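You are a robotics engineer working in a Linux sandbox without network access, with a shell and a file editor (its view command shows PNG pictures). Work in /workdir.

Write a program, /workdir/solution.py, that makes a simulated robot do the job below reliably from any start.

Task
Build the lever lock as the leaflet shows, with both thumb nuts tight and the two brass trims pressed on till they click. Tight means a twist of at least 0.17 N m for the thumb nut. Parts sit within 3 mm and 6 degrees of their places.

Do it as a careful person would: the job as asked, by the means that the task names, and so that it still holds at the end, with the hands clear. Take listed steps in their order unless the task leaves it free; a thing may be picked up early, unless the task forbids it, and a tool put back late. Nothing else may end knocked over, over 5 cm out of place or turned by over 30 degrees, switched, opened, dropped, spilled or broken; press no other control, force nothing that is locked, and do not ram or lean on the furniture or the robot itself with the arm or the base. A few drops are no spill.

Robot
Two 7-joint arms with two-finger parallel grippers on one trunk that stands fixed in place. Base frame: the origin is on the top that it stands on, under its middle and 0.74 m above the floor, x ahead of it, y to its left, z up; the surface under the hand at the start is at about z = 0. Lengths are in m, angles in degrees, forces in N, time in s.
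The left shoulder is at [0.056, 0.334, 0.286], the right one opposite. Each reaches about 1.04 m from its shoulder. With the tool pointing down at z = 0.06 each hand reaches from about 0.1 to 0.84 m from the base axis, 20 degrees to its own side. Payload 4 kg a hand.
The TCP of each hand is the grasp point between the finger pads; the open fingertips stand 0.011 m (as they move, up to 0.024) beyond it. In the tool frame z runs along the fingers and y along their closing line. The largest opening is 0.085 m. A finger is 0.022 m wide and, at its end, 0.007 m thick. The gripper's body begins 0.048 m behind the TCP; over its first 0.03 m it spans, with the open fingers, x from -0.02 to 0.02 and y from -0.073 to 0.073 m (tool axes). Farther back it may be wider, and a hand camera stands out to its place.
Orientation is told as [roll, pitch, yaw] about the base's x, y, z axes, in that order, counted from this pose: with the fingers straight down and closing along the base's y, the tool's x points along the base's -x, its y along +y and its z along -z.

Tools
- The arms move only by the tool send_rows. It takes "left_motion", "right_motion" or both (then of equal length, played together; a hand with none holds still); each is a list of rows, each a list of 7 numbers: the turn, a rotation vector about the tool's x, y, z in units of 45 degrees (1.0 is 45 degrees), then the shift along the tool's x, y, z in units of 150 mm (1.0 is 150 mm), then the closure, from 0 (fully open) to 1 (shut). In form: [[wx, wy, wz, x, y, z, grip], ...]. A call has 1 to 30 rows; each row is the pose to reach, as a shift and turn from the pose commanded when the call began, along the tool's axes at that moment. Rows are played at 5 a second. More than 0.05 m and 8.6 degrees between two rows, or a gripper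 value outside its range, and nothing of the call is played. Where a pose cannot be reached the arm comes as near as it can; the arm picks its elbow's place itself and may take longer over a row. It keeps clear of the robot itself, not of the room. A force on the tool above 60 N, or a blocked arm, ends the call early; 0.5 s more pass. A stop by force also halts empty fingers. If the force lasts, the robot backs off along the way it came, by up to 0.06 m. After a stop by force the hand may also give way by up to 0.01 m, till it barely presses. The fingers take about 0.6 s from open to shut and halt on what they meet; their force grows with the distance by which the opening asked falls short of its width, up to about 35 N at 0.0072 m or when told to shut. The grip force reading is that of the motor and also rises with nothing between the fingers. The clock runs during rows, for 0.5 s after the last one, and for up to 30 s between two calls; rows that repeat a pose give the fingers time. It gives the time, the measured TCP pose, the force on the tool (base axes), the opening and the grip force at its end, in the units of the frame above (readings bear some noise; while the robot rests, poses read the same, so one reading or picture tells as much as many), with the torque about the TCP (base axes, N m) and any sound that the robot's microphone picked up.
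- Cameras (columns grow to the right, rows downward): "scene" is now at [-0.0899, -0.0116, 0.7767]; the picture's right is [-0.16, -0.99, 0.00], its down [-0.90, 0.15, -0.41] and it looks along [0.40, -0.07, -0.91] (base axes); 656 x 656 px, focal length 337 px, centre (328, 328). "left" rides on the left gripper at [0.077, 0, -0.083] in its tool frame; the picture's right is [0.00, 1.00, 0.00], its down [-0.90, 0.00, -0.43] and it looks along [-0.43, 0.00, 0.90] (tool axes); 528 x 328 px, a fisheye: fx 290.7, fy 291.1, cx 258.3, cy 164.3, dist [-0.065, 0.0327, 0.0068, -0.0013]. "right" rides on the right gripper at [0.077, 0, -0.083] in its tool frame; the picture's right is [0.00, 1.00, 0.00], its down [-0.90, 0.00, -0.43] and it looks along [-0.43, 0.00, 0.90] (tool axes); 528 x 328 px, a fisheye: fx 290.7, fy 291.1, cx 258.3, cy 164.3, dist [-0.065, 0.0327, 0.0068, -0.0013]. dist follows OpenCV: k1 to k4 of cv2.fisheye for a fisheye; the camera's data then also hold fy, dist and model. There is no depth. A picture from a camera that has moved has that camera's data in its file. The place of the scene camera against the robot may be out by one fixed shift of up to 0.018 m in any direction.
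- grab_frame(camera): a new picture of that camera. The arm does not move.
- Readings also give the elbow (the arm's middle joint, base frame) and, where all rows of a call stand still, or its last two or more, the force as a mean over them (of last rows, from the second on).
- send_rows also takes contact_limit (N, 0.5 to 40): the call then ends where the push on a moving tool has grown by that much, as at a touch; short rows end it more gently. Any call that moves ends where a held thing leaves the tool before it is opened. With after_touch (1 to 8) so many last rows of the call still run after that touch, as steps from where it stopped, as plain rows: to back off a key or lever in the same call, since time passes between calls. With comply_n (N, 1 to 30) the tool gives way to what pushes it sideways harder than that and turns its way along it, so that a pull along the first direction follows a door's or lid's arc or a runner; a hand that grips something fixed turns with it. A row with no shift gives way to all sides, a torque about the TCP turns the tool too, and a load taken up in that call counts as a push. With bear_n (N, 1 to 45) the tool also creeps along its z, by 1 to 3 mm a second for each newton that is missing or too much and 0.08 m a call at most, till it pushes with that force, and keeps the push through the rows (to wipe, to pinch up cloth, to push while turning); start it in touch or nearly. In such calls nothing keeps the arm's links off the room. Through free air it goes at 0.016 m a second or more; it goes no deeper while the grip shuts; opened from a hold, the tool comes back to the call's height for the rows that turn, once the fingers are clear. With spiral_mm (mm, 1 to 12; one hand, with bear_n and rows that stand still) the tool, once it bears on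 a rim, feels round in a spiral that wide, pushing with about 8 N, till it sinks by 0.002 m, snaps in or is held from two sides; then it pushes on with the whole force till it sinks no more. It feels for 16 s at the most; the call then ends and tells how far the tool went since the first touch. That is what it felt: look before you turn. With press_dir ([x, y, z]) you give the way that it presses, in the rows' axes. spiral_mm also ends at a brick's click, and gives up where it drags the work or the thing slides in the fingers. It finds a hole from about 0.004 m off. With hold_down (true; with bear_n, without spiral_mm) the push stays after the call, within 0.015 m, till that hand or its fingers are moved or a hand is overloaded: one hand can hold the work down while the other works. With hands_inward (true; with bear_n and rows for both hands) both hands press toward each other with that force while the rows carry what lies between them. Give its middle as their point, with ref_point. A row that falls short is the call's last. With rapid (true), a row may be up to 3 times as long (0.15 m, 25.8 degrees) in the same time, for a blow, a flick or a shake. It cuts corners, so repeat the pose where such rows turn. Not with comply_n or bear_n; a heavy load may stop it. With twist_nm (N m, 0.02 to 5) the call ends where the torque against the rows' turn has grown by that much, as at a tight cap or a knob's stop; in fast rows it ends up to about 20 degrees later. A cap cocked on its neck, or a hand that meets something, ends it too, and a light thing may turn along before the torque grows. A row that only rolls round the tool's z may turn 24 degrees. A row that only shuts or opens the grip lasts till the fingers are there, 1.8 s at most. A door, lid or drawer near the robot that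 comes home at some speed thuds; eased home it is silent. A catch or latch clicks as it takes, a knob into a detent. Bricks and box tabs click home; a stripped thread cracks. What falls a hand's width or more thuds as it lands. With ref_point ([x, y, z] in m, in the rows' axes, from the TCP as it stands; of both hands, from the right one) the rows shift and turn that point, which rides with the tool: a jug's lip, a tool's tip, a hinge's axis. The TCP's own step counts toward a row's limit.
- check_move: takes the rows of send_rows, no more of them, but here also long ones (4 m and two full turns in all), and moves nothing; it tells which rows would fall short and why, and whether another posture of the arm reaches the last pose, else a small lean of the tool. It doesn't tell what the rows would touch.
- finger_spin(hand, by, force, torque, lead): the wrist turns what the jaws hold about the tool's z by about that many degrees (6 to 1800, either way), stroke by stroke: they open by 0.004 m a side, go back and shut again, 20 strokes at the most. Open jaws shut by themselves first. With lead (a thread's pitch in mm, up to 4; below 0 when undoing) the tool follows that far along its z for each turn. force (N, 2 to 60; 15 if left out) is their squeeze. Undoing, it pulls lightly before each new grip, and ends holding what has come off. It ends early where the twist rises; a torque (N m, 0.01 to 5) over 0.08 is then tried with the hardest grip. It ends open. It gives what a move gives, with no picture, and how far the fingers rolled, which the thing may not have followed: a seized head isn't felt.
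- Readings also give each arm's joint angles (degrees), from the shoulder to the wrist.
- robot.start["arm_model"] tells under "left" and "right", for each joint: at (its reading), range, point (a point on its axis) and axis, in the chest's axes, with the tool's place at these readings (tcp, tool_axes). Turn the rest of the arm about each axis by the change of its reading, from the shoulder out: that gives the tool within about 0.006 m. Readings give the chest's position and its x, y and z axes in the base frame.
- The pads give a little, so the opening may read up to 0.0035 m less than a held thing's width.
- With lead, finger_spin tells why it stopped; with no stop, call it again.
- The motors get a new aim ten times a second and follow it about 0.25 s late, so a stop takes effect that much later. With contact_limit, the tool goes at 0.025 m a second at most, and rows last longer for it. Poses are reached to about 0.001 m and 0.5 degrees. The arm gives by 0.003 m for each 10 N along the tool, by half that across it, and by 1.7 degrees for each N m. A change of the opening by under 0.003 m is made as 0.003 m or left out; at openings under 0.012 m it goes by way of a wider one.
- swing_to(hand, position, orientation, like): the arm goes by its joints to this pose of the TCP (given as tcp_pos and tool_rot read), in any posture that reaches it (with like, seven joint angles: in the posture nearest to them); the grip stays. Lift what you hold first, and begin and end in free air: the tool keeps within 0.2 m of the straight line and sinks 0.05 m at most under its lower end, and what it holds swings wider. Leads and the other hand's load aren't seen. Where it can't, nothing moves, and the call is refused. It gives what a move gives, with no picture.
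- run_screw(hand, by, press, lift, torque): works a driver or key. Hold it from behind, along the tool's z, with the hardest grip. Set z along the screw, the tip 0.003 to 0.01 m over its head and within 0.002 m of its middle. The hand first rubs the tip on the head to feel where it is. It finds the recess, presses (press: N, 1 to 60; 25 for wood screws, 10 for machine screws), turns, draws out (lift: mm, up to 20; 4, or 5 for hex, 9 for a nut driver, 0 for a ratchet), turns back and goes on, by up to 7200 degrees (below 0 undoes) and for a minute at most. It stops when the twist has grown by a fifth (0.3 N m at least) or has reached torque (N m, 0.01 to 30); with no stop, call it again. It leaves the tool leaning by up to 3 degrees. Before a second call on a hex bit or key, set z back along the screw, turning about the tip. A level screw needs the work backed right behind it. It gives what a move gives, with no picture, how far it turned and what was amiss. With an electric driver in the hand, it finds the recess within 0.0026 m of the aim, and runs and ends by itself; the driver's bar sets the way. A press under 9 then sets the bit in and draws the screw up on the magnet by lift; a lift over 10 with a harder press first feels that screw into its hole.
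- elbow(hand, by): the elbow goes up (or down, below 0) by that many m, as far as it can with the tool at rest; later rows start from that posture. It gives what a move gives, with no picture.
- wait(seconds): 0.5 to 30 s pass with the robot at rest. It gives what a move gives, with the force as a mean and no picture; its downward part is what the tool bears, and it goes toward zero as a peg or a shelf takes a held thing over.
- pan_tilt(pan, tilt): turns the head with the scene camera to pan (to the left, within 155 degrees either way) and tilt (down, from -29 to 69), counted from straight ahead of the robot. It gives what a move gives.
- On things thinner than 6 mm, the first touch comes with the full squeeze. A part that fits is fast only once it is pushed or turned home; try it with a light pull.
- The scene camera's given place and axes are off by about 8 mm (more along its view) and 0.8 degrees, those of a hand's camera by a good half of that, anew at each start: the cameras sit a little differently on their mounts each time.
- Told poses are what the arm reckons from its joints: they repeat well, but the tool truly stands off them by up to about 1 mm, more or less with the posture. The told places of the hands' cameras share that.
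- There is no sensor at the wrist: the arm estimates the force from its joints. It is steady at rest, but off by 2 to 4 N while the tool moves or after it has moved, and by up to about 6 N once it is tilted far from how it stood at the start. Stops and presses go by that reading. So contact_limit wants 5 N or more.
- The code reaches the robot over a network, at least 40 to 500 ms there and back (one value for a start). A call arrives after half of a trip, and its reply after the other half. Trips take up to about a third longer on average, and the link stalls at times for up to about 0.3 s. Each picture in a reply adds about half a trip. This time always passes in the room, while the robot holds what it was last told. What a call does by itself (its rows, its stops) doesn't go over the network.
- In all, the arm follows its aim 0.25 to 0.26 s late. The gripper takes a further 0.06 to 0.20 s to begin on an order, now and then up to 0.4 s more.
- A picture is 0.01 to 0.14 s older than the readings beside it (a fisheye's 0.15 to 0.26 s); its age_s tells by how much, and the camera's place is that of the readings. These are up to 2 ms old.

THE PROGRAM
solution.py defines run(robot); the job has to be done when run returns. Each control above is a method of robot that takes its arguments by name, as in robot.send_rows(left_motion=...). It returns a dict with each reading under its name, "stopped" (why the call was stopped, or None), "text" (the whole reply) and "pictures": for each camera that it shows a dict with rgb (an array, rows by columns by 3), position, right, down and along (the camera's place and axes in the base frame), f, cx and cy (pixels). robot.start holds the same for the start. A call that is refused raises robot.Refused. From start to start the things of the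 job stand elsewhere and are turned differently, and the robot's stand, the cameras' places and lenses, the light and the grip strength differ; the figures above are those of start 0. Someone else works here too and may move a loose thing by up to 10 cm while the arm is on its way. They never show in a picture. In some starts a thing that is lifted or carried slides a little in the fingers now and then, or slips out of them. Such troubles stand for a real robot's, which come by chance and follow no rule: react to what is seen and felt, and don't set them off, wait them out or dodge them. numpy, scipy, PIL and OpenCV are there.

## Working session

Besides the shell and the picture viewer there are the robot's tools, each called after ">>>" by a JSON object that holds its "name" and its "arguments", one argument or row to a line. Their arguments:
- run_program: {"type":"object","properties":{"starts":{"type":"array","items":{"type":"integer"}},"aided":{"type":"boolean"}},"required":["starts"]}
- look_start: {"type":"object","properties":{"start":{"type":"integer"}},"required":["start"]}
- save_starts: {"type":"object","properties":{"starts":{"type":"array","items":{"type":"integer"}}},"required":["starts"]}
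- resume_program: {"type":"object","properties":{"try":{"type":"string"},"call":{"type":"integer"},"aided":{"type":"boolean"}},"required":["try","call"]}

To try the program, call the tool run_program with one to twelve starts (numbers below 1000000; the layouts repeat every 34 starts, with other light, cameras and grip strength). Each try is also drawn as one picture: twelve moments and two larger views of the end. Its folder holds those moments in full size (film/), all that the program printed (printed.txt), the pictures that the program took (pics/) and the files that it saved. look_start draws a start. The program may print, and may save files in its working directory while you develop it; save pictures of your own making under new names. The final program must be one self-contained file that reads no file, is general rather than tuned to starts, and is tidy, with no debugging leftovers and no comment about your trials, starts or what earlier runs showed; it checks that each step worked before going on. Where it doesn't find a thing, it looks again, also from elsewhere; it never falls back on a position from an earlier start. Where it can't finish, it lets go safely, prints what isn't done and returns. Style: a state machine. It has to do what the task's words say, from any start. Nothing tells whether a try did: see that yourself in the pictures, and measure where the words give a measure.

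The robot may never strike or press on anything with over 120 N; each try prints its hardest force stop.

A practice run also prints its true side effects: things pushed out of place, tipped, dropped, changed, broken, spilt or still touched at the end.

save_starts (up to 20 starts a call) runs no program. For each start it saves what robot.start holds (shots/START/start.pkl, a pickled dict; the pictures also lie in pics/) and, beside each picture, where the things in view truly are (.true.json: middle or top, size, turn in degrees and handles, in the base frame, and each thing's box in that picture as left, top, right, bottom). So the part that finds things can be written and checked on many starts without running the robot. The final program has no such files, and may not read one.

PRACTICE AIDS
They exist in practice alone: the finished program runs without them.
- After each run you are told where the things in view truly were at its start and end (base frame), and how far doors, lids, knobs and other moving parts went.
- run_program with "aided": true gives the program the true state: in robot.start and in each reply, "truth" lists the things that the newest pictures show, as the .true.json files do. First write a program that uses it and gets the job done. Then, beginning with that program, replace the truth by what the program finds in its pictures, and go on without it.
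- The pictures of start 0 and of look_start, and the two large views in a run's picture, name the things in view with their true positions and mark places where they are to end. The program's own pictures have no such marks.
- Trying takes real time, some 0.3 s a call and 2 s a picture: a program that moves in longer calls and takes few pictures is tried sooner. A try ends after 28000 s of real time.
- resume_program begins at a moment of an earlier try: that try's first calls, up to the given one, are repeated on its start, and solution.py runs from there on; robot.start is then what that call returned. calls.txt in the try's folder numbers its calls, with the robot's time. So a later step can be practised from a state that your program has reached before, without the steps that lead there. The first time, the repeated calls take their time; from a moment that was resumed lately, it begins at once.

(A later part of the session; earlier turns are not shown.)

```bash
cd /workdir; cat src/10_geometry.py src/20_shapes.py src/25_parts.py
```

```text
import collections
import contextlib
import functools
import heapq
import itertools
import time

import cv2
import numpy as np
from scipy.ndimage import percentile_filter
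from scipy.optimize import least_squares
from scipy.spatial import ConvexHull, Delaunay
from scipy.spatial.distance import cdist
from scipy.spatial.transform import Rotation

# ----------------------------------------------------------------------------------------------
# Poses (4 x 4 matrices; lengths in mm, angles in degrees)
# ----------------------------------------------------------------------------------------------

UP = np.array([0.0, 0.0, 1.0])
NO_LOAD = np.zeros((0, 4))


def shift(x=0.0, y=0.0, z=0.0):
    pose = np.eye(4)
    pose[:3, 3] = x, y, z
    return pose


def turn(x=0.0, y=0.0, z=0.0):
    """The pose that turns by this rotation vector."""
    pose = np.eye(4)
    pose[:3, :3] = cv2.Rodrigues(np.radians(np.array([x, y, z], float)))[0]
    return pose


def planar(x, y, z=0.0, yaw=0.0):
    return shift(x, y, z) @ turn(z=yaw)


def nudge(step):
    """The pose of six numbers: a shift, then a rotation vector."""
    return shift(*step[:3]) @ turn(*step[3:])


def inverse(pose):
    back = np.eye(4)
    back[:3, :3] = pose[:3, :3].T
    back[:3, 3] = -pose[:3, :3].T @ pose[:3, 3]
    return back


def apply(pose, points):
    return np.asarray(points, float) @ pose[:3, :3].T + pose[:3, 3]


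def rotation_vector(pose):
    return Rotation.from_matrix(pose[:3, :3]).as_rotvec(degrees=True)


def yaw_of(pose):
    return float(np.degrees(np.arctan2(pose[1, 0] - pose[0, 1], pose[0, 0] + pose[1, 1])))


def tilt_of(pose):
    return float(np.degrees(np.arccos(np.clip(pose[2, 2], -1, 1))))


def level(pose, z=0.0):
    return planar(*pose[:2, 3], z, yaw_of(pose))


def about(pose, yaw):
    """The motion that turns round the upright line through the pose."""
    return planar(*pose[:3, 3], yaw) @ shift(*-pose[:3, 3])


def apart(first, second):
    """The distance and the angle between two poses."""
    change = inverse(first) @ second
    return np.array([length(change[:3, 3]), length(rotation_vector(change))])


def grid(xs, ys, z):
    return np.array(list(itertools.product(xs, ys, [z])), float)


def spaced(points, gap):
    """Those of the points that are more than `gap` from all that come before them."""
    kept = np.zeros((0, 3))
    for point in points:
        if np.all(length(kept - point) > gap):
            kept = np.r_[kept, [point]]
    return kept


def wrap(angle, period=360.0):
    return (angle + period / 2) % period - period / 2


def length(vectors):
    return np.linalg.norm(vectors, axis=-1)


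def unit(vectors):
    return vectors / (length(vectors)[..., None] + 1e-12)


# ----------------------------------------------------------------------------------------------
# Solids: their edges for fitting to pictures, their volume for hiding and for collisions
# ----------------------------------------------------------------------------------------------

def arc(x, y, radius, start=0.0, end=360.0, radius_y=None):
    whole = end - start == 360
    count = max(3, int(abs(end - start) / 10) + (0 if whole else 1))
    angles = np.radians(np.linspace(start, end, count, endpoint=not whole))
    return np.c_[x + radius * np.cos(angles), y + (radius_y or radius) * np.sin(angles)]


def rectangle(x0, x1, y0, y1):
    return np.array([[x0, y0], [x1, y0], [x1, y1], [x0, y1]], float)


def rounded(x0, x1, y0, y1, radius):
    return np.r_[arc(x1 - radius, y1 - radius, radius, 0, 90), arc(x0 + radius, y1 - radius, radius, 90, 180),
                 arc(x0 + radius, y0 + radius, radius, 180, 270), arc(x1 - radius, y0 + radius, radius, 270, 360)]


def prism(outline, z0, z1, hole=False):
    """A solid is a stack of anticlockwise outlines, and whether it is cut away."""
    outline = np.asarray(outline, float)
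    return [np.c_[outline, np.full(len(outline), z)] for z in (z0, z1)], hole


def block(x0, x1, y0, y1, z0, z1, hole=False):
    return prism(rectangle(x0, x1, y0, y1), z0, z1, hole)


def lathe(x, y, profile, hole=False):
    return [np.c_[arc(x, y, radius), np.full(36, z)] for radius, z in profile], hole


def disc(x, y, radius, z0, z1, hole=False):
    return lathe(x, y, [(radius, z0), (radius, z1)], hole)


def rod(radius, y0, y1):
    """A round bar along y."""
    angles = np.radians(np.arange(-75, 76, 30))
    return [np.c_[rectangle(-x, x, y0, y1), np.full(4, z)] for x, z in radius * np.c_[np.cos(angles), np.sin(angles)]], False


class Shape:
    CELL = 0.5

    def __init__(self, *solids, spacing=1.2, pose=np.eye(4), opaque=None):
        """The solids are drawn in axes of their own, which `pose` puts into the shape's.

        Of a see-through shape, only `opaque` hides anything."""
        self.solids, self.drawn, self.opaque = solids, inverse(pose), opaque
        parts = [self._edges(rings, hole, spacing) for rings, hole in solids]
        points, tangents, faces = (np.concatenate(a) for a in zip(*parts))
        self.low, self.high = points.min(0), points.max(0)
        self.points, self.tangents, self.faces = apply(pose, points), tangents @ pose[:3, :3].T, faces @ pose[:3, :3].T
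        self.crease = np.sum(faces[:, 0] * faces[:, 1], 1) < 0.8
        self._grid = None

    @staticmethod
    def _edges(rings, hole, spacing):
        """Points along all edges, with the edge's direction and its two faces' normals."""
        rings = np.array(rings)
        ahead = np.roll(rings, -1, 1)
        sides = unit(np.cross(ahead[1:] - rings[:-1], rings[1:] - ahead[:-1]))
        sides *= -1 if hole else 1
        caps = np.broadcast_to(UP, (1, *rings.shape[1:]))
        bands = np.concatenate([-caps, sides, caps])
        start = np.concatenate([rings, rings[:-1]]).reshape(-1, 3)
        end = np.concatenate([ahead, rings[1:]]).reshape(-1, 3)
        faces = np.stack([np.concatenate([bands[:-1], sides]).reshape(-1, 3),
                          np.concatenate([bands[1:], np.roll(sides, 1, 1)]).reshape(-1, 3)], 1)
        counts = np.maximum(1, np.round(length(end - start) / spacing + 0.013)).astype(int)
        edge = np.repeat(np.arange(len(counts)), counts)
        share = (np.arange(len(edge)) - (np.cumsum(counts) - counts)[edge] + 0.5) / counts[edge]
        return start[edge] + (end - start)[edge] * share[:, None], unit(end - start)[edge], faces[edge]

    @property
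    def grid(self):
        """Occupied cells, indexed z, y, x, with a free border."""
        if self._grid is None:
            size = np.ceil((self.high - self.low) / self.CELL).astype(int) + 5
            grid = np.zeros(size[::-1], np.uint8)
            for rings, hole in self.solids:
                heights = [ring[0, 2] for ring in rings]
                for layer in range(size[2]):
                    z = self.low[2] + (layer - 2) * self.CELL
                    if heights[0] <= z <= heights[-1]:
                        at = np.interp(z, heights, np.arange(len(rings)))
                        k = min(int(at), len(rings) - 2)
                        ring = rings[k] + (rings[k + 1] - rings[k]) * (at - k)
                        cells = ((ring[:, :2] - self.low[:2]) / self.CELL + 2) * 16
                        cv2.fillPoly(grid[layer], [np.round(cells).astype(np.int32)], int(not hole), shift=4)
            cross = cv2.getStructuringElement(cv2.MORPH_CROSS, (3, 3))
            self._grid = np.array([cv2.erode(layer, cross) for layer in grid], bool)
        return self._grid

    @property
    def centre(self):
        """The centre of mass."""
        return apply(inverse(self.drawn), self.low + (np.argwhere(self.grid).mean(0)[::-1] - 2) * self.CELL)

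    def _contains(self, points):
        grid = self.grid
        cells = ((points - self.low) / self.CELL + 2.5).astype(int)
        cells = np.clip(cells, 0, np.array(grid.shape[::-1]) - 1)
        return grid[cells[..., 2], cells[..., 1], cells[..., 0]]

    def hides(self, points, eye):
        """Which points (own axes) this shape hides from the eye."""
        if self.opaque:
            return self.opaque.hides(points, eye)
        points, eye = apply(self.drawn, points), apply(self.drawn, eye)
        way = unit(eye - points)
        with np.errstate(divide="ignore", invalid="ignore"):
            a, b = (self.low - points) / way, (self.high - points) / way
        near = np.maximum(np.nanmax(np.minimum(a, b), 1), 0.9)
        far = np.minimum(np.nanmin(np.maximum(a, b), 1), length(eye - points))
        hidden = np.zeros(len(points), bool)
        hit = np.flatnonzero(near < far)
        if len(hit):
            steps = near[hit, None] + (far - near)[hit, None] * np.linspace(0, 1, 32) ** 1.5
            hidden[hit] = self._contains(points[hit, None] + way[hit, None] * steps[..., None]).any(1)
        return hidden

    def visible(self, eye):
        """Indices of the edge points that show from the eye, and which of them are outlines."""
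        facing = np.einsum("nkj,nj->nk", self.faces, eye - self.points) > 0
        outline = facing[:, 0] != facing[:, 1]
        index = np.flatnonzero(outline | (self.crease & facing[:, 0]))
        index = index[~self.hides(self.points[index], eye)]
        return index, outline[index]


class Assembly:
    """Shapes, each in a pose of its own, that are fitted to a picture as one."""

    def __init__(self, members):
        self.members = members
        self.points = np.concatenate([apply(pose, shape.points) for shape, pose in members])
        self.tangents = np.concatenate([shape.tangents @ pose[:3, :3].T for shape, pose in members])

    def hides(self, points, eye):
        return hidden_by(self.members, points, eye)

    def visible(self, eye):
        found, first = [], 0
        for rank, (shape, pose) in enumerate(self.members):
            index, outline = shape.visible(apply(inverse(pose), eye))
            shown = ~hidden_by(self.members[:rank] + self.members[rank + 1:], self.points[first + index], eye)
            found.append((first + index[shown], outline[shown]))
            first += len(shape.points)
        return tuple(np.concatenate(column) for column in zip(*found))


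class Relief:
    """The heights of the things within `half` of a spot, each widened by a margin."""

    CELLS = 600

    def __init__(self, centre, things, half=150):
        self.corner, self.cell = centre[:2] - half, 2 * half / self.CELLS
        outlines = []
        for shape, pose in things:
            pose = pose @ inverse(shape.drawn)
            for rings, hole in shape.solids:
                rings = apply(pose, rings)
                for band in () if hole else zip(rings, rings[1:]):
                    cells = np.round((np.array(band)[..., :2] - self.corner) / self.cell * 16).astype(np.int32)
                    flat = cells if abs(pose[2, 2]) > 0.99 else [cv2.convexHull(cells.reshape(-1, 2))]
                    outlines += [(np.array(band)[..., 2].max(), outline) for outline in flat]
        self.maps = {0: np.zeros((self.CELLS, self.CELLS), np.float32)}
        for height, outline in sorted(outlines, key=lambda item: item[0]):
            cv2.fillPoly(self.maps[0], [outline], float(height), shift=4)

    def headroom(self, points, margin=0):
        """How far the points could sink before one of them meets something."""
        if margin not in self.maps:
            side = 2 * round(margin / self.cell) + 1
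            self.maps[margin] = cv2.dilate(self.maps[0], cv2.getStructuringElement(cv2.MORPH_ELLIPSE, (side, side)))
        cells = np.clip(((points[..., :2] - self.corner) / self.cell + 0.5).astype(int), 0, self.CELLS - 1)
        return (points[..., 2] - self.maps[margin][cells[..., 1], cells[..., 0]]).min(-1)


def hidden_by(things, points, eye):
    hidden = np.zeros(len(points), bool)
    for shape, pose in things:
        back = inverse(pose)
        hidden[~hidden] = shape.hides(apply(back, points[~hidden]), apply(back, eye))
    return hidden


# ----------------------------------------------------------------------------------------------
# The gripper, in the tool's axes
# ----------------------------------------------------------------------------------------------

WIDE = 85.2
DOWN = turn(y=180)
CAMERA_MOUNT = shift(77, 0, -83) @ turn(y=-25.5) @ turn(z=90)


def tip_depth(opening):
    """How far the fingertips stand beyond the TCP; they swing on links 57.5 mm long."""
    return np.sqrt(57.5 ** 2 - (opening / 2 - 5.7) ** 2) - 33.3


def finger_poses(tool, opening):
    return [tool @ turn(z=side) @ shift(0, opening / 2, tip_depth(opening)) for side in (0, 180)]


# One finger, from the middle of its pad's end, a little larger than life: what it may hide.
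FINGER = Shape(block(-12, 12, -0.8, 8.5, -39, 1), block(-9, 9, 8, 14.5, -42, -4),
               block(-21, 21, -8, 35, -62, -37), spacing=5)


# The same finger and the rest of the hand as they are: what they may touch.
FINGER_BODY = Shape(block(-11, 11, 0, 3.7, -38, 0), block(-11, 11, 3.7, 7.5, -38, 0),
                    block(-7.5, 7.5, 7.5, 13.5, -40, -6), block(-19.5, 19.5, -4, 33, -60, -40), spacing=3)
HAND_BODY = Shape(block(-20, 20, -45, 45, -60, -49), block(-20, 20, -8, 8, -60, -49), disc(0, 0, 38, -133, -70),
                  block(30, 99, -14, 14, -115, -83), block(-56, -30, -17, 17, -121, -83),
                  block(30, 84, -46, 46, -175, -132), spacing=8)


@functools.cache
def hand_points(*openings):
    """Points on the hand, with its fingers at each of these openings."""
    fingers = [apply(pose, FINGER_BODY.points) for opening in openings for pose in finger_poses(np.eye(4), opening)]
    return np.concatenate([HAND_BODY.points, *fingers])


@functools.cache
def hand_corners(opening):
    """The forward corners of the blocks of hand and fingers."""
    finger, body = (np.concatenate([rings[1] for rings, _ in shape.solids if len(rings[1]) == 4])
                    for shape in (FINGER_BODY, HAND_BODY))
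    return np.concatenate([body, *(apply(pose, finger) for pose in finger_poses(np.eye(4), opening))])


def open_pads():
    """The rubber and metal layers of both pads with the gripper wide open."""
    half = np.array([(9.45, -28.15), (11, -26.6), (11, 7.6), (7.8, 10.8)])
    outline = np.r_[half, half[::-1] * (-1, 1)]
    layers = [(42.8, 44.45), (44.45, 49.4), (-44.45, -42.8), (-49.4, -44.45)]
    return Shape(*(prism(outline, *layer) for layer in layers), spacing=0.8, pose=turn(x=90))


PADS = open_pads()
PAD_ROOTS = Shape(block(-13, 8, -55, 55, -36, -26), spacing=5)


# ----------------------------------------------------------------------------------------------
# The lock's case. Its axes: x along the long side, y from the keyhole's wall toward the latch.
# ----------------------------------------------------------------------------------------------

FLOOR, RIM, STUD_TOP, PLATE = 22.5, 46.8, 60.3, 3.9
PIVOT, SPINDLE, KEYHOLE = (-8, -8), (28, -8), (-22, -34)
STUDS = (-56, -40), (60, 12)


def pin(x, y, radius, top):
    return lathe(x, y, [(radius, FLOOR), (radius, top - 1.5), (radius - 1, top)])


def ring(x, y, inner, outer, z0, z1):
    return disc(x, y, outer, z0, z1), disc(x, y, inner, z0, z1, hole=True)


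def keyhole(radius, slot, reach):
    start = np.degrees(np.arcsin(slot / radius))
    return np.r_[arc(0, 0, radius, start - 90, 270 - start), [(-slot, -reach), (slot, -reach)]]


CASE = Shape(
    prism(rounded(-86, 86, -74, 74, 3), 0.6, 17.8),
    block(-80, 80, -60, 60, 17.8, FLOOR),
    prism([(-80, -60), (80, -60), (80, -38.1), (76.15, -38.1), (76.15, -56.15), (-76.15, -56.15),
           (-76.15, -22.9), (-80, -22.9)], FLOOR, RIM),
    prism([(80, -26), (80, 60), (-80, 60), (-80, 46), (-76.15, 46), (-76.15, 56.15), (76.15, 56.15),
           (76.15, -26)], FLOOR, RIM),
    block(-80, -76.15, 7, 24.1, FLOOR, RIM),
    *ring(*SPINDLE, 11.4, 14.5, FLOOR, 25.5), *ring(*KEYHOLE, 9.35, 12.3, FLOOR, 25.1),
    block(-23.45, -20.55, -43.3, -39.05, FLOOR, 25.1),
    pin(*PIVOT, 3.45, 47), pin(14.35, 6.8, 2, 34), pin(26.05, 12, 2, 34),
    *(pin(x, y, 3.05, STUD_TOP) for x, y in STUDS),
    block(-35.8, -26.2, 39.8, 45, FLOOR, 30.5), block(-35.8, -26.2, 25.2, 30.3, FLOOR, 30.5),
    block(15.2, 21.3, 39.9, 45.8, FLOOR, 30.6), block(30.7, 33.4, 29.2, 40.8, FLOOR, 25.7),
    block(66.8, 76.15, 27.2, 42.8, FLOOR, 35.4),
    *(block(x - 2.2, x + 2.2, y - 1.3, y + 1.3, FLOOR, 28) for x in (37.5, 62.6) for y in (26.7, 43.5)),
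    *(disc(x, y, 3.35, 17.8, 19.3) for x in (-76.45, 76.45) for y in (-67.2, 67.2)),
    disc(30, -44.1, 3.35, FLOOR, 23.7), disc(-66.2, 15.9, 3.35, FLOOR, 23.7),
    spacing=1.5)
CASE_OUTLINE = Shape(block(-86, 86, -74, 74, 0, 17.8), block(-80, 80, -60, 60, 17.8, RIM),
                     block(-76, 76, -56, 56, FLOOR, RIM, hole=True), spacing=5)


# ----------------------------------------------------------------------------------------------
# The kit's parts, each in axes of its own with z up as it sits in the lock
# ----------------------------------------------------------------------------------------------

UPRIGHT, OVER = [np.eye(4)], [turn(x=180)]
ON_SIDE, ON_END = [turn(x=90), turn(x=-90)], [turn(y=90), turn(y=-90)]

# A point that the pads must cover, how far past it they may reach, their closing direction (None for along z)
# and the part's width there.
Grip = collections.namedtuple("Grip", "point depth yaw width cost", defaults=[0.0])


class Kind:
    """A kind of part.

    `twins` are the turns that leave the part looking the same. `rests` are its attitudes on the bench, the usual
    one first; after a fall it may lie on any of its `sides`, and may then be taken by the `rescue` grips too.
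    `drop` is how far over its seat it is let go, where the fingers cannot follow it down; if it meets something
    more than `slack` above that, it has not gone in."""

    def __init__(self, name, colour, shape, grips=(), rescue=(), turns=1, flip=None,
                 rests=UPRIGHT, sides=OVER + ON_SIDE + ON_END, drop=0.0, slack=1.5):
        self.name, self.colour, self.shape, self.grips, self.rescue = name, colour, shape, grips, rescue
        self.turns, self.drop, self.slack = turns, drop, slack
        self.middle = (shape.points.min(0) + shape.points.max(0)) / 2
        self.radius = float(length(shape.points - self.middle).max())
        self.twins = [turn(z=360 / turns * k) for k in range(turns)]
        if flip:
            self.twins += [self.turned(*flip) @ twin for twin in self.twins]
        self.rests, self.sides = [self.resting(attitude) for attitude in rests], []
        for side in (*rests, *sides):
            if all((old @ twin)[2, :3] @ side[2, :3] < 0.9 for old in self.sides for twin in self.twins):
                self.sides.append(side)

    def turned(self, x=0.0, y=0.0, z=0.0):
        """The turn by this rotation vector round the part's middle."""
        return shift(*self.middle) @ turn(x, y, z) @ shift(*-self.middle)

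    def resting(self, attitude):
        """The pose in this attitude with the middle over the origin and the lowest point at z = 0."""
        x, y, _ = apply(attitude, self.middle)
        return shift(-x, -y, -apply(attitude, self.shape.points)[:, 2].min()) @ attitude

    def tilt(self, pose):
        """How far the part in this pose leans from upright."""
        return min(tilt_of(pose @ twin) for twin in self.twins)


def lever(name, notch, gate):
    outline = np.r_[[(-50.9, 12.9), (-50.9, -12.9), (-25, -12.9), (-19, notch), (-9, notch), (-3.5, -12.9), (0, -12.9)],
                    arc(0, 0, 12, -70, 70), [(0, 12.9)]]
    window = [(-40, -4.3), (-32, -4.3), (-32, gate - 2), (-25, gate - 2), (-25, -4.3), (-17, -4.3),
              (-17, 4.3), (-25, 4.3), (-25, gate + 2), (-32, gate + 2), (-32, 4.3), (-40, 4.3)]
    shape = Shape(prism(outline, 0, LEVER), disc(0, 0, 3.95, 0, LEVER, hole=True), prism(window, 0, LEVER, hole=True))
    edges = (-48, 90, 26, 1), (-36, 90, 26, 0.5), (-26, 90, 26, 0.3), (-1, 90, 26, 1), (-19.5, 0, 63, 2)
    rescue = [*(Grip((x, 0, z), 7, *edge) for x, *edge in edges for z in (0, LEVER)),
              *(Grip((x, y, 2), 8, None, LEVER, 1) for x, y in ((-46, 0), (7, 0), (-30, 8), (-30, -8), (-8, 8), (-8, -6)))]
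    return Kind(f"{name} lever", name, shape, [Grip((-36, 0, LEVER), 7, 90, 26)], rescue,
                sides=OVER + ON_SIDE, drop=2.5, slack=1.2)


LEVER = 4.0
ROUND = 24
LEVERS = [lever("red", -11.2, 1.4), lever("blue", -8.1, -2.05), lever("yellow", -10.1, 0.4),
          lever("green", -11.8, 2.25), lever("purple", -8.8, -0.75)]
SPRING = Kind(
    "spring", "coil", Shape(disc(0, 0, 6.4, -16, 16), pose=shift(z=6.4) @ turn(y=90)),
    [Grip((x, 0, 6.4), 5.6, 90, 12.8, abs(x) / 8) for x in (0, 2, -2, 10, -10)] + [Grip((0, 0, 6.4), 5.4, 0, 32, 3)],
    turns=2, sides=ON_END, drop=3, slack=2.5)
LATCH = Kind(
    "latch bolt", "brass",
    Shape(prism([(-63.4, 9.9), (-51.1, -9.9), (-30.4, -9.9), (-30.4, 9.9)], 0, 17.9),
          block(-30.4, 53.9, -3.9, 3.9, 0, 15.8), block(53.9, 61.9, -17.7, 9.8, 0, 15.8)),
    [Grip((x, 0, 15.8), 13.8, 90, 8, abs(x + 4) / 20) for x in (-6, 8, 22)] + [Grip((-40, 0, 17.9), 15, 90, 19.8, 4)],
    [Grip((x, 0, 8), 7, yaw, width, abs(x + 4) / 20) for x in (-16, -4, 12, 28, 40) for yaw, width in ((90, 8), (None, 15.8))],
    sides=OVER + ON_SIDE)
SNIB = Kind(
    "snib", "orange",
    Shape(block(-16.8, -2.7, -8.9, 8.9, 0, 20), block(-2.7, 2.7, -5, 5, 0, 20), block(2.7, 11.1, -10.8, 10.8, 0, 20)),
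    [Grip((-2.85, 0, 20), 16, 0, 28), Grip((6, 0, 20), 16, 90, 21.6, 3)],
    [Grip((-2.85, 0, 10), 7, 0, 28), Grip((6, 0, 10), 7, 90, 21.6), Grip((-11, 0, 10), 5, 90, 17.8, 1),
     Grip((-2.85, 0, 10), 7, None, 20)], flip=(180, 0, 0))
FOLLOWER = Kind(
    "follower", "black",
    Shape(disc(0, 0, 10.9, 0, 22), block(-4.5, 4.5, -4.5, 4.5, 0, 22, hole=True),
          prism(apply(turn(z=114), np.c_[rectangle(10.3, 31, -3.45, 3.45), np.zeros(4)])[:, :2], 6.4, 16.2)),
    [Grip((0, 0, 22), 16, yaw, 21.8, abs(yaw - 24) / 40) for yaw in (24, 4, 44, -16, 64)],
    [*(Grip((0, 0, 11), 7, yaw, 21.8) for yaw in (24, -16, 64)), Grip((0, 0, 11), 7, None, 22, 1),
     *(Grip((0, 0, z), 4, yaw, 21.8, 1) for z in (1.5, 20.5) for yaw in (92, 114, 136))])
DEAD_BOLT = Kind(
    "dead bolt", "steel",
    Shape(block(-87, -54, -13.9, 13.9, 0, 17.6), block(-54, 12.2, -12, 12, 0, 3.8), disc(0, 0, 3.85, 0, 3.8, hole=True),
          block(-37.9, -33.2, -2.8, 2.8, 3.8, 24.8)),
    [Grip((x, 0, 17.6), 14.6, 90, 28, cost) for x, cost in ((-56, 0), (-70, 1), (-85, 2))]
    + [Grip((-35.5, 0, 24.8), 12, yaw, 5, 4) for yaw in (0, 90)],
    [Grip((x, 0, 9), 7, yaw, width) for x in (-62, -78) for yaw, width in ((90, 28), (None, 17.6))], sides=OVER + ON_SIDE)
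SLEEVE = Kind(
    "sleeve", "white", Shape(*ring(0, 0, 3.5, 7.15, 0, 24.7)),
    [Grip((0, 0, 24.7), 16.7, 90, 14.3), Grip((0, 0, 16), 5, 90, 14.3, 1.5)], [Grip((0, 0, 12.3), 5, None, 24.7, 2)],
    turns=ROUND, flip=(180, 0, 0), rests=UPRIGHT + ON_END[:1], drop=10, slack=4)
BARREL = Kind(
    "key barrel", "brass",
    Shape(prism(np.r_[arc(0, 0, 8.9, -75.4, 255.4), arc(0, 0, 4, 235.8, -55.8)], 0, 22)),
    [Grip((0, 0, 22), 16, yaw, 17.8, abs(yaw) / 40) for yaw in (0, 20, -20, 40, -40)],
    [*(Grip((0, 0, 14), 6, yaw, 17.8) for yaw in range(0, 180, 20)), Grip((0, 0, 11), 6, None, 22, 2)], flip=(0, 180, 0))
HANDLE = block(-36, 5.2, 5.2, 19, PLATE, 16.5)
COVER = Kind(
    "clear plate", None,
    Shape(block(-79.4, 79.4, -59.4, 59.4, 0, PLATE), block(-76.4, 76.4, -56.4, 56.4, PLATE - 0.01, PLATE, hole=True),
          HANDLE, *ring(*SPINDLE, 17.4, 19.7, PLATE, 4.5),
          prism(arc(-22, -38.1, 14.5, radius_y=19.55), PLATE, 4.5),
          prism(arc(-22, -38.1, 12.55, radius_y=17.6), PLATE, 4.5, hole=True),
          disc(*SPINDLE, 6.85, PLATE - 0.01, PLATE, hole=True),
          *(disc(x, y, 3.46, PLATE - 0.01, PLATE, hole=True) for x, y in STUDS), spacing=2, opaque=Shape(HANDLE)),
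    [Grip((-6, 12.1, 16.5), 11.5, 90, 13.8), Grip((-15.4, 12.1, 16.5), 11.5, 0, 41.2, 2)], sides=())
NUT = Kind(
    "thumb nut", "brass", Shape(disc(0, 0, 7, 0, 3), disc(0, 0, 11.6, 3, 13), disc(0, 0, 3.2, 0, 13, hole=True)),
    [Grip((0, 0, 13), 10.5, 90, 23.4)], [Grip((0, 0, 8), 6, 90, 23.4), Grip((0, 0, 6.5), 6, None, 13, 1)],
    turns=ROUND, slack=9)
ROUND_TRIM = Kind(
    "round trim", "brass", Shape(*ring(0, 0, 6.8, 16.4, 0, 7.7)),
    [Grip((0, 0, 7.7), 6.7, 90, 33)], [Grip((0, 0, 3.8), 5, 90, 33), Grip((10, 0, 3.8), 6, None, 7.7, 1)],
    turns=ROUND, sides=ON_SIDE, slack=3)
OVAL_TRIM = Kind(
    "oval trim", "brass",
    Shape(prism(arc(0, -4.05, 12, radius_y=17), 0, 7.7), prism(keyhole(4.45, 2.8, 13.9), 0, 7.7, hole=True)),
    [Grip((0, -4.05, 7.7), 6.7, 0, 24), Grip((0, -4.05, 7.7), 6.7, 90, 34, 3)],
    [Grip((0, -4.05, 3.8), 5, yaw, width, 1) for yaw, width in ((0, 24), (90, 34), (None, 7.7))], sides=ON_END, slack=3)
KEY = Kind(
    "key", None,
    Shape(prism(arc(0, 59.1, 15.8, radius_y=12.7), -2.4, 2.4), prism(arc(0, 61.7, 8, radius_y=5.7), -2.4, 2.4, hole=True),
          rod(3.4, 0, 46.6), prism([(-3.4, 4.6), (-3.4, 18.6), (-12.3, 18.6), (-12.3, 14.5), (-10.3, 14), (-10.3, 12),
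                                    (-13.3, 11.5), (-13.3, 9), (-11.5, 8.5), (-11.5, 4.6)], -1.6, 1.6),
          pose=turn(z=90) @ turn(x=90)),
    [Grip((0, 0, 54), 6, 0, 4.8), *(Grip((x, 0, 59.1), 5, 90, 31.6, 3 + abs(x) / 2) for x in (0, 2.4, -2.4))],
    [Grip((x, 0, z), 5.6, 90, 6.8, (34 - z) / 10) for x in (3.4, -3.4) for z in (31, 34)]
    + [Grip((x, 0, 11), 3.8, 90, 16.7, 2) for x in (1.6, -1.6)],
    rests=ON_END, sides=(), slack=4)
KNOB_SPINDLE = Shape(block(-3.5, 3.5, -3.5, 3.5, 0, 34.6), spacing=0.6)
KNOB_HEAD = Shape(lathe(0, 0, [(10, 34.6), (10, 37.5), (6.3, 39), (6.3, 46.8), (13.5, 49.8), (17.2, 53.8), (18.1, 58.8),
                               (17, 63.8), (14, 66.8), (9, 68)]))
KNOB = Kind(
    "knob", "white", Shape(*KNOB_SPINDLE.solids, *KNOB_HEAD.solids),
    [Grip((0, 0, 58.8), 8.8, yaw, 36, abs(yaw - 45) / 60) for yaw in range(0, 90, 15)] + [Grip((0, 0, 22), 5, 90, 7, 2)],
    turns=4, rests=[np.eye(4), turn(y=76), turn(y=180)], sides=(), slack=4)

TRIMS = [OVAL_TRIM, ROUND_TRIM]
FELT = [NUT, KEY]
PITCH = 1.0
TIGHT = 0.2

BOARD = 8.0
LEVER_BOARD = Kind(
    "lever board", None,
    Shape(block(-137, 137, -50, 50, 0, BOARD),
          *(block(x - 28, x + 28, y - 8, y + 8, BOARD, 16) for x, y in ((-94, -28), (0, -28), (94, -28), (-94, 28), (0, 28))),
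          *(disc(x, y, 1.8, BOARD, 14) for x in (82, 106) for y in (20, 36)), spacing=4))
KEY_BOARD = Kind(
    "key board", None,
    Shape(block(-30, 91, -83, 28, 0, BOARD), block(-14, 14, -17.5, 14.5, BOARD, 33),
          block(47, 75, -14, 14, BOARD, 33), block(57, 65, -4, 4, BOARD, 33, hole=True),
          disc(0, -61, 2.8, BOARD, 18), disc(61, -61, 2.8, BOARD, 18), spacing=2.5))
BOARDS = [LEVER_BOARD, KEY_BOARD]
KEY_STAND = shift(0, 1, BOARD)


# ----------------------------------------------------------------------------------------------
# The leaflet: the parts in their order, with their places in the case's axes
# ----------------------------------------------------------------------------------------------

LID = RIM + PLATE
STEPS = [
    (SPRING, planar(50.1, 35, FLOOR)),
    (LATCH, planar(-32, 35, FLOOR)),
    (SNIB, planar(78, -32, FLOOR)),
    (FOLLOWER, planar(*SPINDLE, FLOOR)),
    (DEAD_BOLT, planar(*PIVOT, FLOOR)),
    *((kind, planar(*PIVOT, FLOOR + 3.8 + LEVER * layer)) for layer, kind in enumerate(LEVERS)),
    *((SLEEVE, planar(*stud, FLOOR)) for stud in STUDS),
    (BARREL, planar(*KEYHOLE, FLOOR)),
    (COVER, planar(0, 0, RIM)),
    *((NUT, planar(*stud, LID)) for stud in STUDS),
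    (OVAL_TRIM, planar(*KEYHOLE, LID)),
    (ROUND_TRIM, planar(*SPINDLE, LID)),
    (KEY, planar(*KEYHOLE, FLOOR)),
    (KNOB, planar(*SPINDLE, FLOOR + 3)),
]
```

```bash
cd /workdir; cat src/30_pictures.py
```

```text
# ----------------------------------------------------------------------------------------------
# Pictures, and fitting shapes to their edges
# ----------------------------------------------------------------------------------------------

GAMMA = 2.2

# For each colour: the hue's middle and half-width, where saturation and brightness fade in and out,
# and the contrast with its surroundings that a thing of this colour shows.
COLOURS = {
    "brass": (57, 23, (0.04, 0.09, 2, 3), (25, 50, 300, 301), 0.22),
    "orange": (11, 11, (0.25, 0.38, 2, 3), (70, 110, 300, 301), 0.3),
    "red": (1, 12, (0.5, 0.65, 2, 3), (50, 80, 300, 301), 0.1),
    "blue": (212, 14, (0.55, 0.72, 2, 3), (70, 100, 300, 301), 0.1),
    "yellow": (47, 11, (0.45, 0.65, 2, 3), (70, 110, 300, 301), 0.1),
    "green": (145, 22, (0.4, 0.6, 2, 3), (45, 70, 300, 301), 0.1),
    "purple": (280, 25, (0.3, 0.5, 2, 3), (45, 70, 300, 301), 0.1),
    "white": (0, 360, (-1, 0, 0.2, 0.33), (70, 110, 300, 301), 0.25),
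    "steel": (0, 360, (-1, 0, 0.2, 0.36), (40, 70, 300, 301), 0.25),
    "black": (0, 360, (-1, 0, 2, 3), (-1, 0, 70, 110), 0.3),
    "coil": (0, 360, (-1, 0, 0.25, 0.42), (40, 70, 300, 301), 0.18),
}


class Picture:
    """One frame with its camera; `pose` is the camera's place as far as it is known."""

    def __init__(self, data, camera, tool=None, opening=WIDE):
        self.camera, self.tool, self.opening = camera, tool, opening
        self.fingers = [] if tool is None else [(FINGER, pose) for pose in finger_poses(tool, opening)]
        self.rgb = np.asarray(data["rgb"])
        self.image = self.rgb.astype(np.float32)
        self.focal = np.array([data["f"], data.get("fy", data["f"])], float)
        self.centre = np.array([data["cx"], data["cy"]], float)
        self.fisheye = np.array(data["dist"], float) if data.get("model") == "fisheye" else None
        axes = np.array([data["right"], data["down"], data["along"]], float).T
        self.told = shift(*np.array(data["position"], float) * 1000)
        self.told[:3, :3] = Rotation.from_matrix(axes).as_matrix()
        self.pose = self.told.copy()
        self.balls, self.tints = NO_LOAD, {}

    @property
    def eye(self):
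        return self.pose[:3, 3]

    @property
    def grain(self):
        """How many mm of the bench under the camera a pixel spans."""
        return self.eye[2] / self.focal[0]

    def _bend(self, angle):
        k, square = self.fisheye, angle * angle
        return 1 + square * (k[0] + square * (k[1] + square * (k[2] + square * k[3])))

    def pixels(self, local):
        """Pixels of points given in the camera's axes."""
        if self.fisheye is None:
            return local[..., :2] / np.maximum(local[..., 2:], 1e-3) * self.focal + self.centre
        off = length(local[..., :2]) + 1e-9
        angle = np.minimum(np.arctan2(off, local[..., 2]), 1.5)
        return local[..., :2] * (angle * self._bend(angle) / off)[..., None] * self.focal + self.centre

    def project(self, points):
        return self.pixels(apply(inverse(self.pose), points))

    def inside(self, pixels, border=2):
        size = np.array(self.rgb.shape[1::-1])
        return np.all((pixels >= border) & (pixels <= size - 1 - border), -1)

    def sample(self, pixels):
        flat = pixels.reshape(-1, pixels.shape[-2], 2).astype(np.float32)
        colours = cv2.remap(self.image, flat, None, cv2.INTER_LINEAR, borderMode=cv2.BORDER_REPLICATE)
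        return colours.reshape(*pixels.shape[:-1], 3)

    def visible(self, shape, pose, others=()):
        """Indices of the shape's edge points in plain sight, and which of them are outlines."""
        index, outline = shape.visible(apply(inverse(pose), self.eye))
        shown = self.shows(apply(pose, shape.points[index]), others)
        return index[shown], outline[shown]

    def shows(self, points, others=()):
        """Which points are in the picture and hidden neither by the fingers nor by the other shapes."""
        shown = self.inside(self.project(points), 3)
        shown[shown] = ~hidden_by((*self.fingers, *others), points[shown], self.eye)
        return shown

    def normals(self, points, tangents):
        pixels = self.project(points)
        along = unit(self.project(points + 0.1 * tangents) - pixels)
        return pixels, np.c_[along[:, 1], -along[:, 0]]

    def edges_near(self, pixels, normals, reach):
        """For each pixel, the signed distance to the likeliest edge across it, and its strength."""
        half = int(2 * (2 * reach + 1.5))
        steps = np.arange(-half, half + 1) / 2
        line = pixels[:, None] + normals[:, None] * steps[:, None]
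        side = np.c_[-normals[:, 1], normals[:, 0]][:, None]
        colours = (self.sample(line) + self.sample(line + side) + self.sample(line - side)) / 3
        light = 255 * (colours / 255) ** GAMMA
        slope = light[:, 2:] - light[:, :-2] + 0.5 * np.pad(light[:, 4:] - light[:, :-4], ((0, 0), (1, 1), (0, 0)))
        strength = length(slope) / 2
        before, here, after = strength[:, :-2], strength[:, 1:-1], strength[:, 2:]
        level = colours[:, 2:-2].max(2) + 10
        plain = here * np.sqrt(128 / (level + 20)) / (GAMMA * (level / 255) ** (GAMMA - 1))
        steps = steps[2:-2]
        worth = np.where((here >= before) & (here > after), plain, 0) * np.exp(-0.5 * (steps / reach) ** 2)
        pick = np.arange(len(pixels)), worth.argmax(1)
        a, b, c = before[pick], here[pick], after[pick]
        offset = steps[pick[1]] + 0.25 * (a - c) / np.minimum(a - 2 * b + c, -1e-6)
        return offset, np.where(worth[pick] > 0, plain[pick], 0)

    def edge_field(self):
        """Each pixel's edge direction as a doubled angle, of length 0 (flat) to 1 (a clear edge)."""
        smooth = cv2.GaussianBlur(self.image, (0, 0), 0.6)
        gx, gy = (cv2.Sobel(smooth, cv2.CV_32F, *order, scale=0.125) for order in ((1, 0), (0, 1)))
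        xx, yy, xy = (gx * gx).sum(2), (gy * gy).sum(2), (gx * gy).sum(2)
        faint = 0.3 * (smooth.max(2) + 30)
        return np.dstack([xx - yy, 2 * xy]) / (xx + yy + faint)[..., None]

    def tint(self, colour):
        """For each pixel, from 0 to 1, how well it fits a small thing of this colour."""
        if colour and colour not in self.tints:
            image = self._wires[0] if colour == "coil" else self._smooth
            hue, saturation, value = cv2.split(cv2.cvtColor(image, cv2.COLOR_RGB2HSV))
            middle, width, vivid, bright, stands_out = COLOURS[colour]
            wood = hue[(hue > 15) & (hue < 38) & (saturation > 0.25)]
            if colour == "brass":
                middle += (np.median(wood) if len(wood) > 0.03 * hue.size else 25) - 29
            tint = np.clip(0.5 + (width - np.abs(wrap(hue - middle))) / 5, 0, 1)
            tint *= np.interp(saturation, vivid, (0, 1, 1, 0)) * np.interp(value, bright, (0, 1, 1, 0))
            contrast = np.interp((self._darkness if colour == "black" else self._contrast) / stands_out, (0.5, 1), (0, 1))
            if colour == "coil":
                contrast = np.maximum(self._wires[1], np.interp(self.grain, (0.7, 1), (0, 0.7)) * contrast)
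            self.tints[colour] = (tint * contrast).astype(np.float32)
        return self.tints.get(colour)

    def _smooth(self):
        return cv2.GaussianBlur(self.image, (0, 0), 0.7)

    def _contrast(self):
        """How much each pixel differs from the most similar ground near it."""
        ground = np.log(cv2.medianBlur(self.rgb, 2 * min(int(38 / self.grain), 70) + 1) + np.float32(15))
        own, reach = np.log(self._smooth + 15), int(14 / self.grain)
        return np.min([length(own - np.roll(ground, step, (0, 1))) for step in itertools.product((-reach, reach), repeat=2)], 0)

    def _darkness(self):
        """How much darker each pixel is than the darker ground near it."""
        light = self._smooth.mean(2) + 15
        ground = percentile_filter(light[::8, ::8], 25, min(int(11 / self.grain), 20))
        return np.log(cv2.resize(ground, light.shape[::-1]) / light)

    def _wires(self):
        """The colour of fine bright lines, and from 0 to 1 how clearly they alternate with dark ones."""
        reach = int(2.2 / self.grain + 0.9)
        kernel = cv2.getStructuringElement(cv2.MORPH_ELLIPSE, (2 * reach + 1, 2 * reach + 1))
        bright, dark = (cv2.morphologyEx(self.image, way, kernel) for way in (cv2.MORPH_CLOSE, cv2.MORPH_OPEN))
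        above, below = (cv2.GaussianBlur(a.mean(2), (0, 0), 0.6 * reach) for a in (bright - self.image, self.image - dark))
        return bright, np.interp(np.minimum(above, below) / (self.image.mean(2) + 60), (0.018, 0.035), (0, 1))

    def levelled(self, grain):
        """The picture as a coarser camera at the same place would take it looking straight down."""
        half = 160
        level = Picture({"rgb": np.zeros((2 * half, 2 * half, 3), np.uint8), "f": self.eye[2] / grain, "cx": half, "cy": half,
                         "right": (1, 0, 0), "down": (0, -1, 0), "along": -UP, "position": self.eye / 1000}, self.camera)
        pixels = self.project(level.on_plane(np.dstack(np.mgrid[:2 * half, :2 * half][::-1]).astype(float), 0))
        level.image = self.sample(pixels)
        level.edge_field *= self.inside(pixels, 4)[..., None]
        return level

    def silhouette(self, shape, pose, corner=(0, 0), size=None):
        """A mask of the shape, in the whole picture or in a window of it."""
        mask = np.zeros(self.rgb.shape[:2] if size is None else size[::-1], np.uint8)
        for rings, hole in shape.solids:
            rings = np.round((self.project(apply(pose @ inverse(shape.drawn), rings)) - corner) * 16).astype(np.int32)
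            if hole:
                cv2.fillPoly(mask, [rings[-1]], 0, shift=4)
                continue
            ahead = np.roll(rings, -1, 1)
            for polygon in (*rings, *np.stack([rings[:-1], ahead[:-1], ahead[1:], rings[1:]], 2).reshape(-1, 4, 2)):
                cv2.fillPoly(mask, [polygon], 1, shift=4)
        return mask

    def on_plane(self, pixels, z):
        """Where the rays through these pixels meet the level plane at height z."""
        rays = np.concatenate([(pixels - self.centre) / self.focal, np.ones_like(pixels[..., :1])], -1)
        if self.fisheye is not None:
            angle = bent = length(rays[..., :2]) + 1e-9
            for _ in range(6):
                angle = bent / self._bend(angle)
            rays[..., 2] = bent / np.tan(angle)
        rays = rays @ self.pose[:3, :3].T
        return self.eye + rays * (z - self.eye[2]) / np.minimum(rays[..., 2:], -1e-3)


def edge_equations(picture, shape, pose, frame, index, reach):
    """Normal equations for the small motion, in `frame`, that lays the shape's edges on the picture's."""
    points = apply(pose, shape.points[index])
    pixels, normals = picture.normals(points, shape.tangents[index] @ pose[:3, :3].T)
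    offset, strength = picture.edges_near(pixels, normals, reach)
    weight = np.clip(strength / 15, 0, 1) ** 2 / (1 + (offset / (0.4 * reach)) ** 2) ** 2
    pull = np.sum((picture.project(points + 0.01 * frame[:3, :3].T[:, None]) - pixels) * normals, 2).T / 0.01
    slopes = np.c_[pull, np.radians(np.cross(apply(inverse(frame), points), pull))]
    weight *= min(1.0, 150 / len(index)) / (0.5 * reach) ** 2
    return slopes.T @ (slopes * weight[:, None]), slopes.T @ (weight * offset)


def fit(pictures, shape, pose, spread, frame=None, others=(), reaches=(3, 2, 1.4, 1, 1)):
    """Fits the pose to the pictures' edges; it may stray by about `spread` along and round the axes of `frame`."""
    frame = shift(*pose[:3, 3]) if frame is None else frame
    prior = np.diag(1 / np.maximum(spread, 1e-3) ** 2)
    held, total = inverse(frame) @ pose, np.zeros(6)
    for count, reach in enumerate(reaches):
        if count % 3 == 0:
            shown = [picture.visible(shape, pose, others)[0] for picture in pictures]
        matrix, pull = prior.copy(), -prior @ total
        for picture, index in zip(pictures, shown):
            if len(index) > 5:
                more, harder = edge_equations(picture, shape, pose, frame @ shift(*total[:3]), index, reach)
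                matrix, pull = matrix + more, pull + harder
        total += np.linalg.solve(matrix, pull)
        pose = frame @ nudge(total) @ held
    return pose


def agreement(picture, shape, pose, others=()):
    """The share of the shape's visible edges that the picture bears out; 0 if too few are in sight."""
    index, outline = picture.visible(shape, pose, others)
    if len(index) < 12:
        return 0.0
    pixels, normals = picture.normals(apply(pose, shape.points[index]), shape.tangents[index] @ pose[:3, :3].T)
    offset, strength = picture.edges_near(pixels, normals, 1.0)
    good = np.clip(strength / 12, 0, 1) * np.exp(-0.5 * (offset / 0.7) ** 2)
    return float(np.average(good, weights=np.where(outline, 1.0, 0.4)))


def doubled(normals):
    return np.c_[normals[:, 0] ** 2 - normals[:, 1] ** 2, 2 * normals[:, 0] * normals[:, 1]]


def match(picture, shape, poses, radius, tint=None):
    """Slides the shape in each pose over the picture, by up to `radius` mm; gives scores and poses, best first.

    `tint` tells for each pixel, from 0 to 1, how well it fits the shape's colour."""
    layers = picture.edge_field if tint is None else np.dstack([picture.edge_field, tint])
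    found = []
    for pose in poses:
        eye = apply(inverse(pose), picture.eye)
        index, outline = shape.visible(eye)
        pixels, normals = picture.normals(apply(pose, shape.points[index]), shape.tangents[index] @ pose[:3, :3].T)
        middle = apply(pose, shape.points.mean(0))
        scale = picture.focal[0] / length(middle - picture.eye)
        slide, rim = int(radius * scale) + 1, max(2, int(2.5 * scale))
        corner = np.floor(pixels.min(0)).astype(int) - rim - 1
        size = np.ceil(pixels.max(0)).astype(int) - corner + rim + 2
        if size.max() > 2 * layers.shape[1]:
            continue
        weights = np.where(outline, 1.0, 0.4)
        template = np.zeros((size[1], size[0], layers.shape[2]), np.float32)
        cells = np.round(pixels - corner).astype(int)
        np.add.at(template[..., :2], (cells[:, 1], cells[:, 0]), doubled(normals) * (weights / weights.sum())[:, None])
        if tint is not None:
            body = picture.silhouette(shape, pose, corner, size)
            around = cv2.dilate(body, np.ones((2 * rim + 1, 2 * rim + 1), np.uint8)) - body
            template[..., 2] = 0.7 * body / body.sum() - 0.5 * around / around.sum()
        origin = np.float32([[1, 0, slide - corner[0]], [0, 1, slide - corner[1]]])
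        window = cv2.warpAffine(layers, origin, tuple(map(int, size + 2 * slide)), flags=cv2.INTER_NEAREST)
        _, score, _, best = cv2.minMaxLoc(cv2.matchTemplate(window, template, cv2.TM_CCORR))
        moved = picture.on_plane(picture.project(middle) + best - slide, middle[2])
        found.append((score, shift(*(moved - middle)) @ pose))
    return sorted(found, key=lambda item: -item[0])


def slides(picture, shape, pose, frame):
    """The likeliest poses of a held thing that may have slid along the pads and turned between them."""
    index, outline = picture.visible(shape, pose)
    if len(index) < 12:
        return []
    index, outline = (column[::len(index) // 200 + 1] for column in (index, outline))
    steps = np.arange(-12, 13) * 0.75
    shifts = np.array(list(itertools.product(steps, [0], steps)))
    found = []
    for angle in range(-24, 25, 3):
        turned = frame @ turn(y=angle) @ inverse(frame) @ pose
        points = apply(turned, shape.points[index])
        _, normals = picture.normals(points, shape.tangents[index] @ turned[:3, :3].T)
        pixels = picture.project(points + (shifts @ frame[:3, :3].T)[:, None]).astype(np.float32)
        field = cv2.remap(picture.edge_field, pixels, None, cv2.INTER_LINEAR)
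        scores = np.average(np.sum(field * doubled(normals), 2), 1, np.where(outline, 1.0, 0.4))
        found.append((scores.max(), shift(*frame[:3, :3] @ shifts[scores.argmax()]) @ turned))
    return [pose for _, pose in sorted(found, key=lambda item: -item[0])[:3]]


def measure_mount(frames, guess=None):
    """The hand camera's place in the tool's axes, from frames that show the wide open pads; and the fit's worth."""
    pictures = [Picture(frame, "hand") for frame in frames]
    camera = DOWN @ CAMERA_MOUNT
    for picture in pictures:
        picture.pose = camera
    if guess is None:
        grid = itertools.product((-6, -2, 2, 6), (-6, -2, 2, 6), range(-15, 16, 2))
        starts = [tool for _, tool in match(pictures[0], PADS, [shift(*camera[:3, :3] @ p) @ DOWN for p in grid], 3)[:5]]
    else:
        starts = [camera @ inverse(guess)]
    fits = []
    for tool in starts:
        roots = [(PAD_ROOTS, tool)]
        tool = fit(pictures, PADS, tool, [5, 5, 5, 1, 1, 1], others=roots, reaches=(3, 2, 2, 1.4, 1, 1, 1, 1, 1))
        fits.append((np.mean([agreement(picture, PADS, tool, roots) for picture in pictures]), tool))
    worth, tool = max(fits, key=lambda item: item[0])
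    return inverse(tool) @ camera, worth
```

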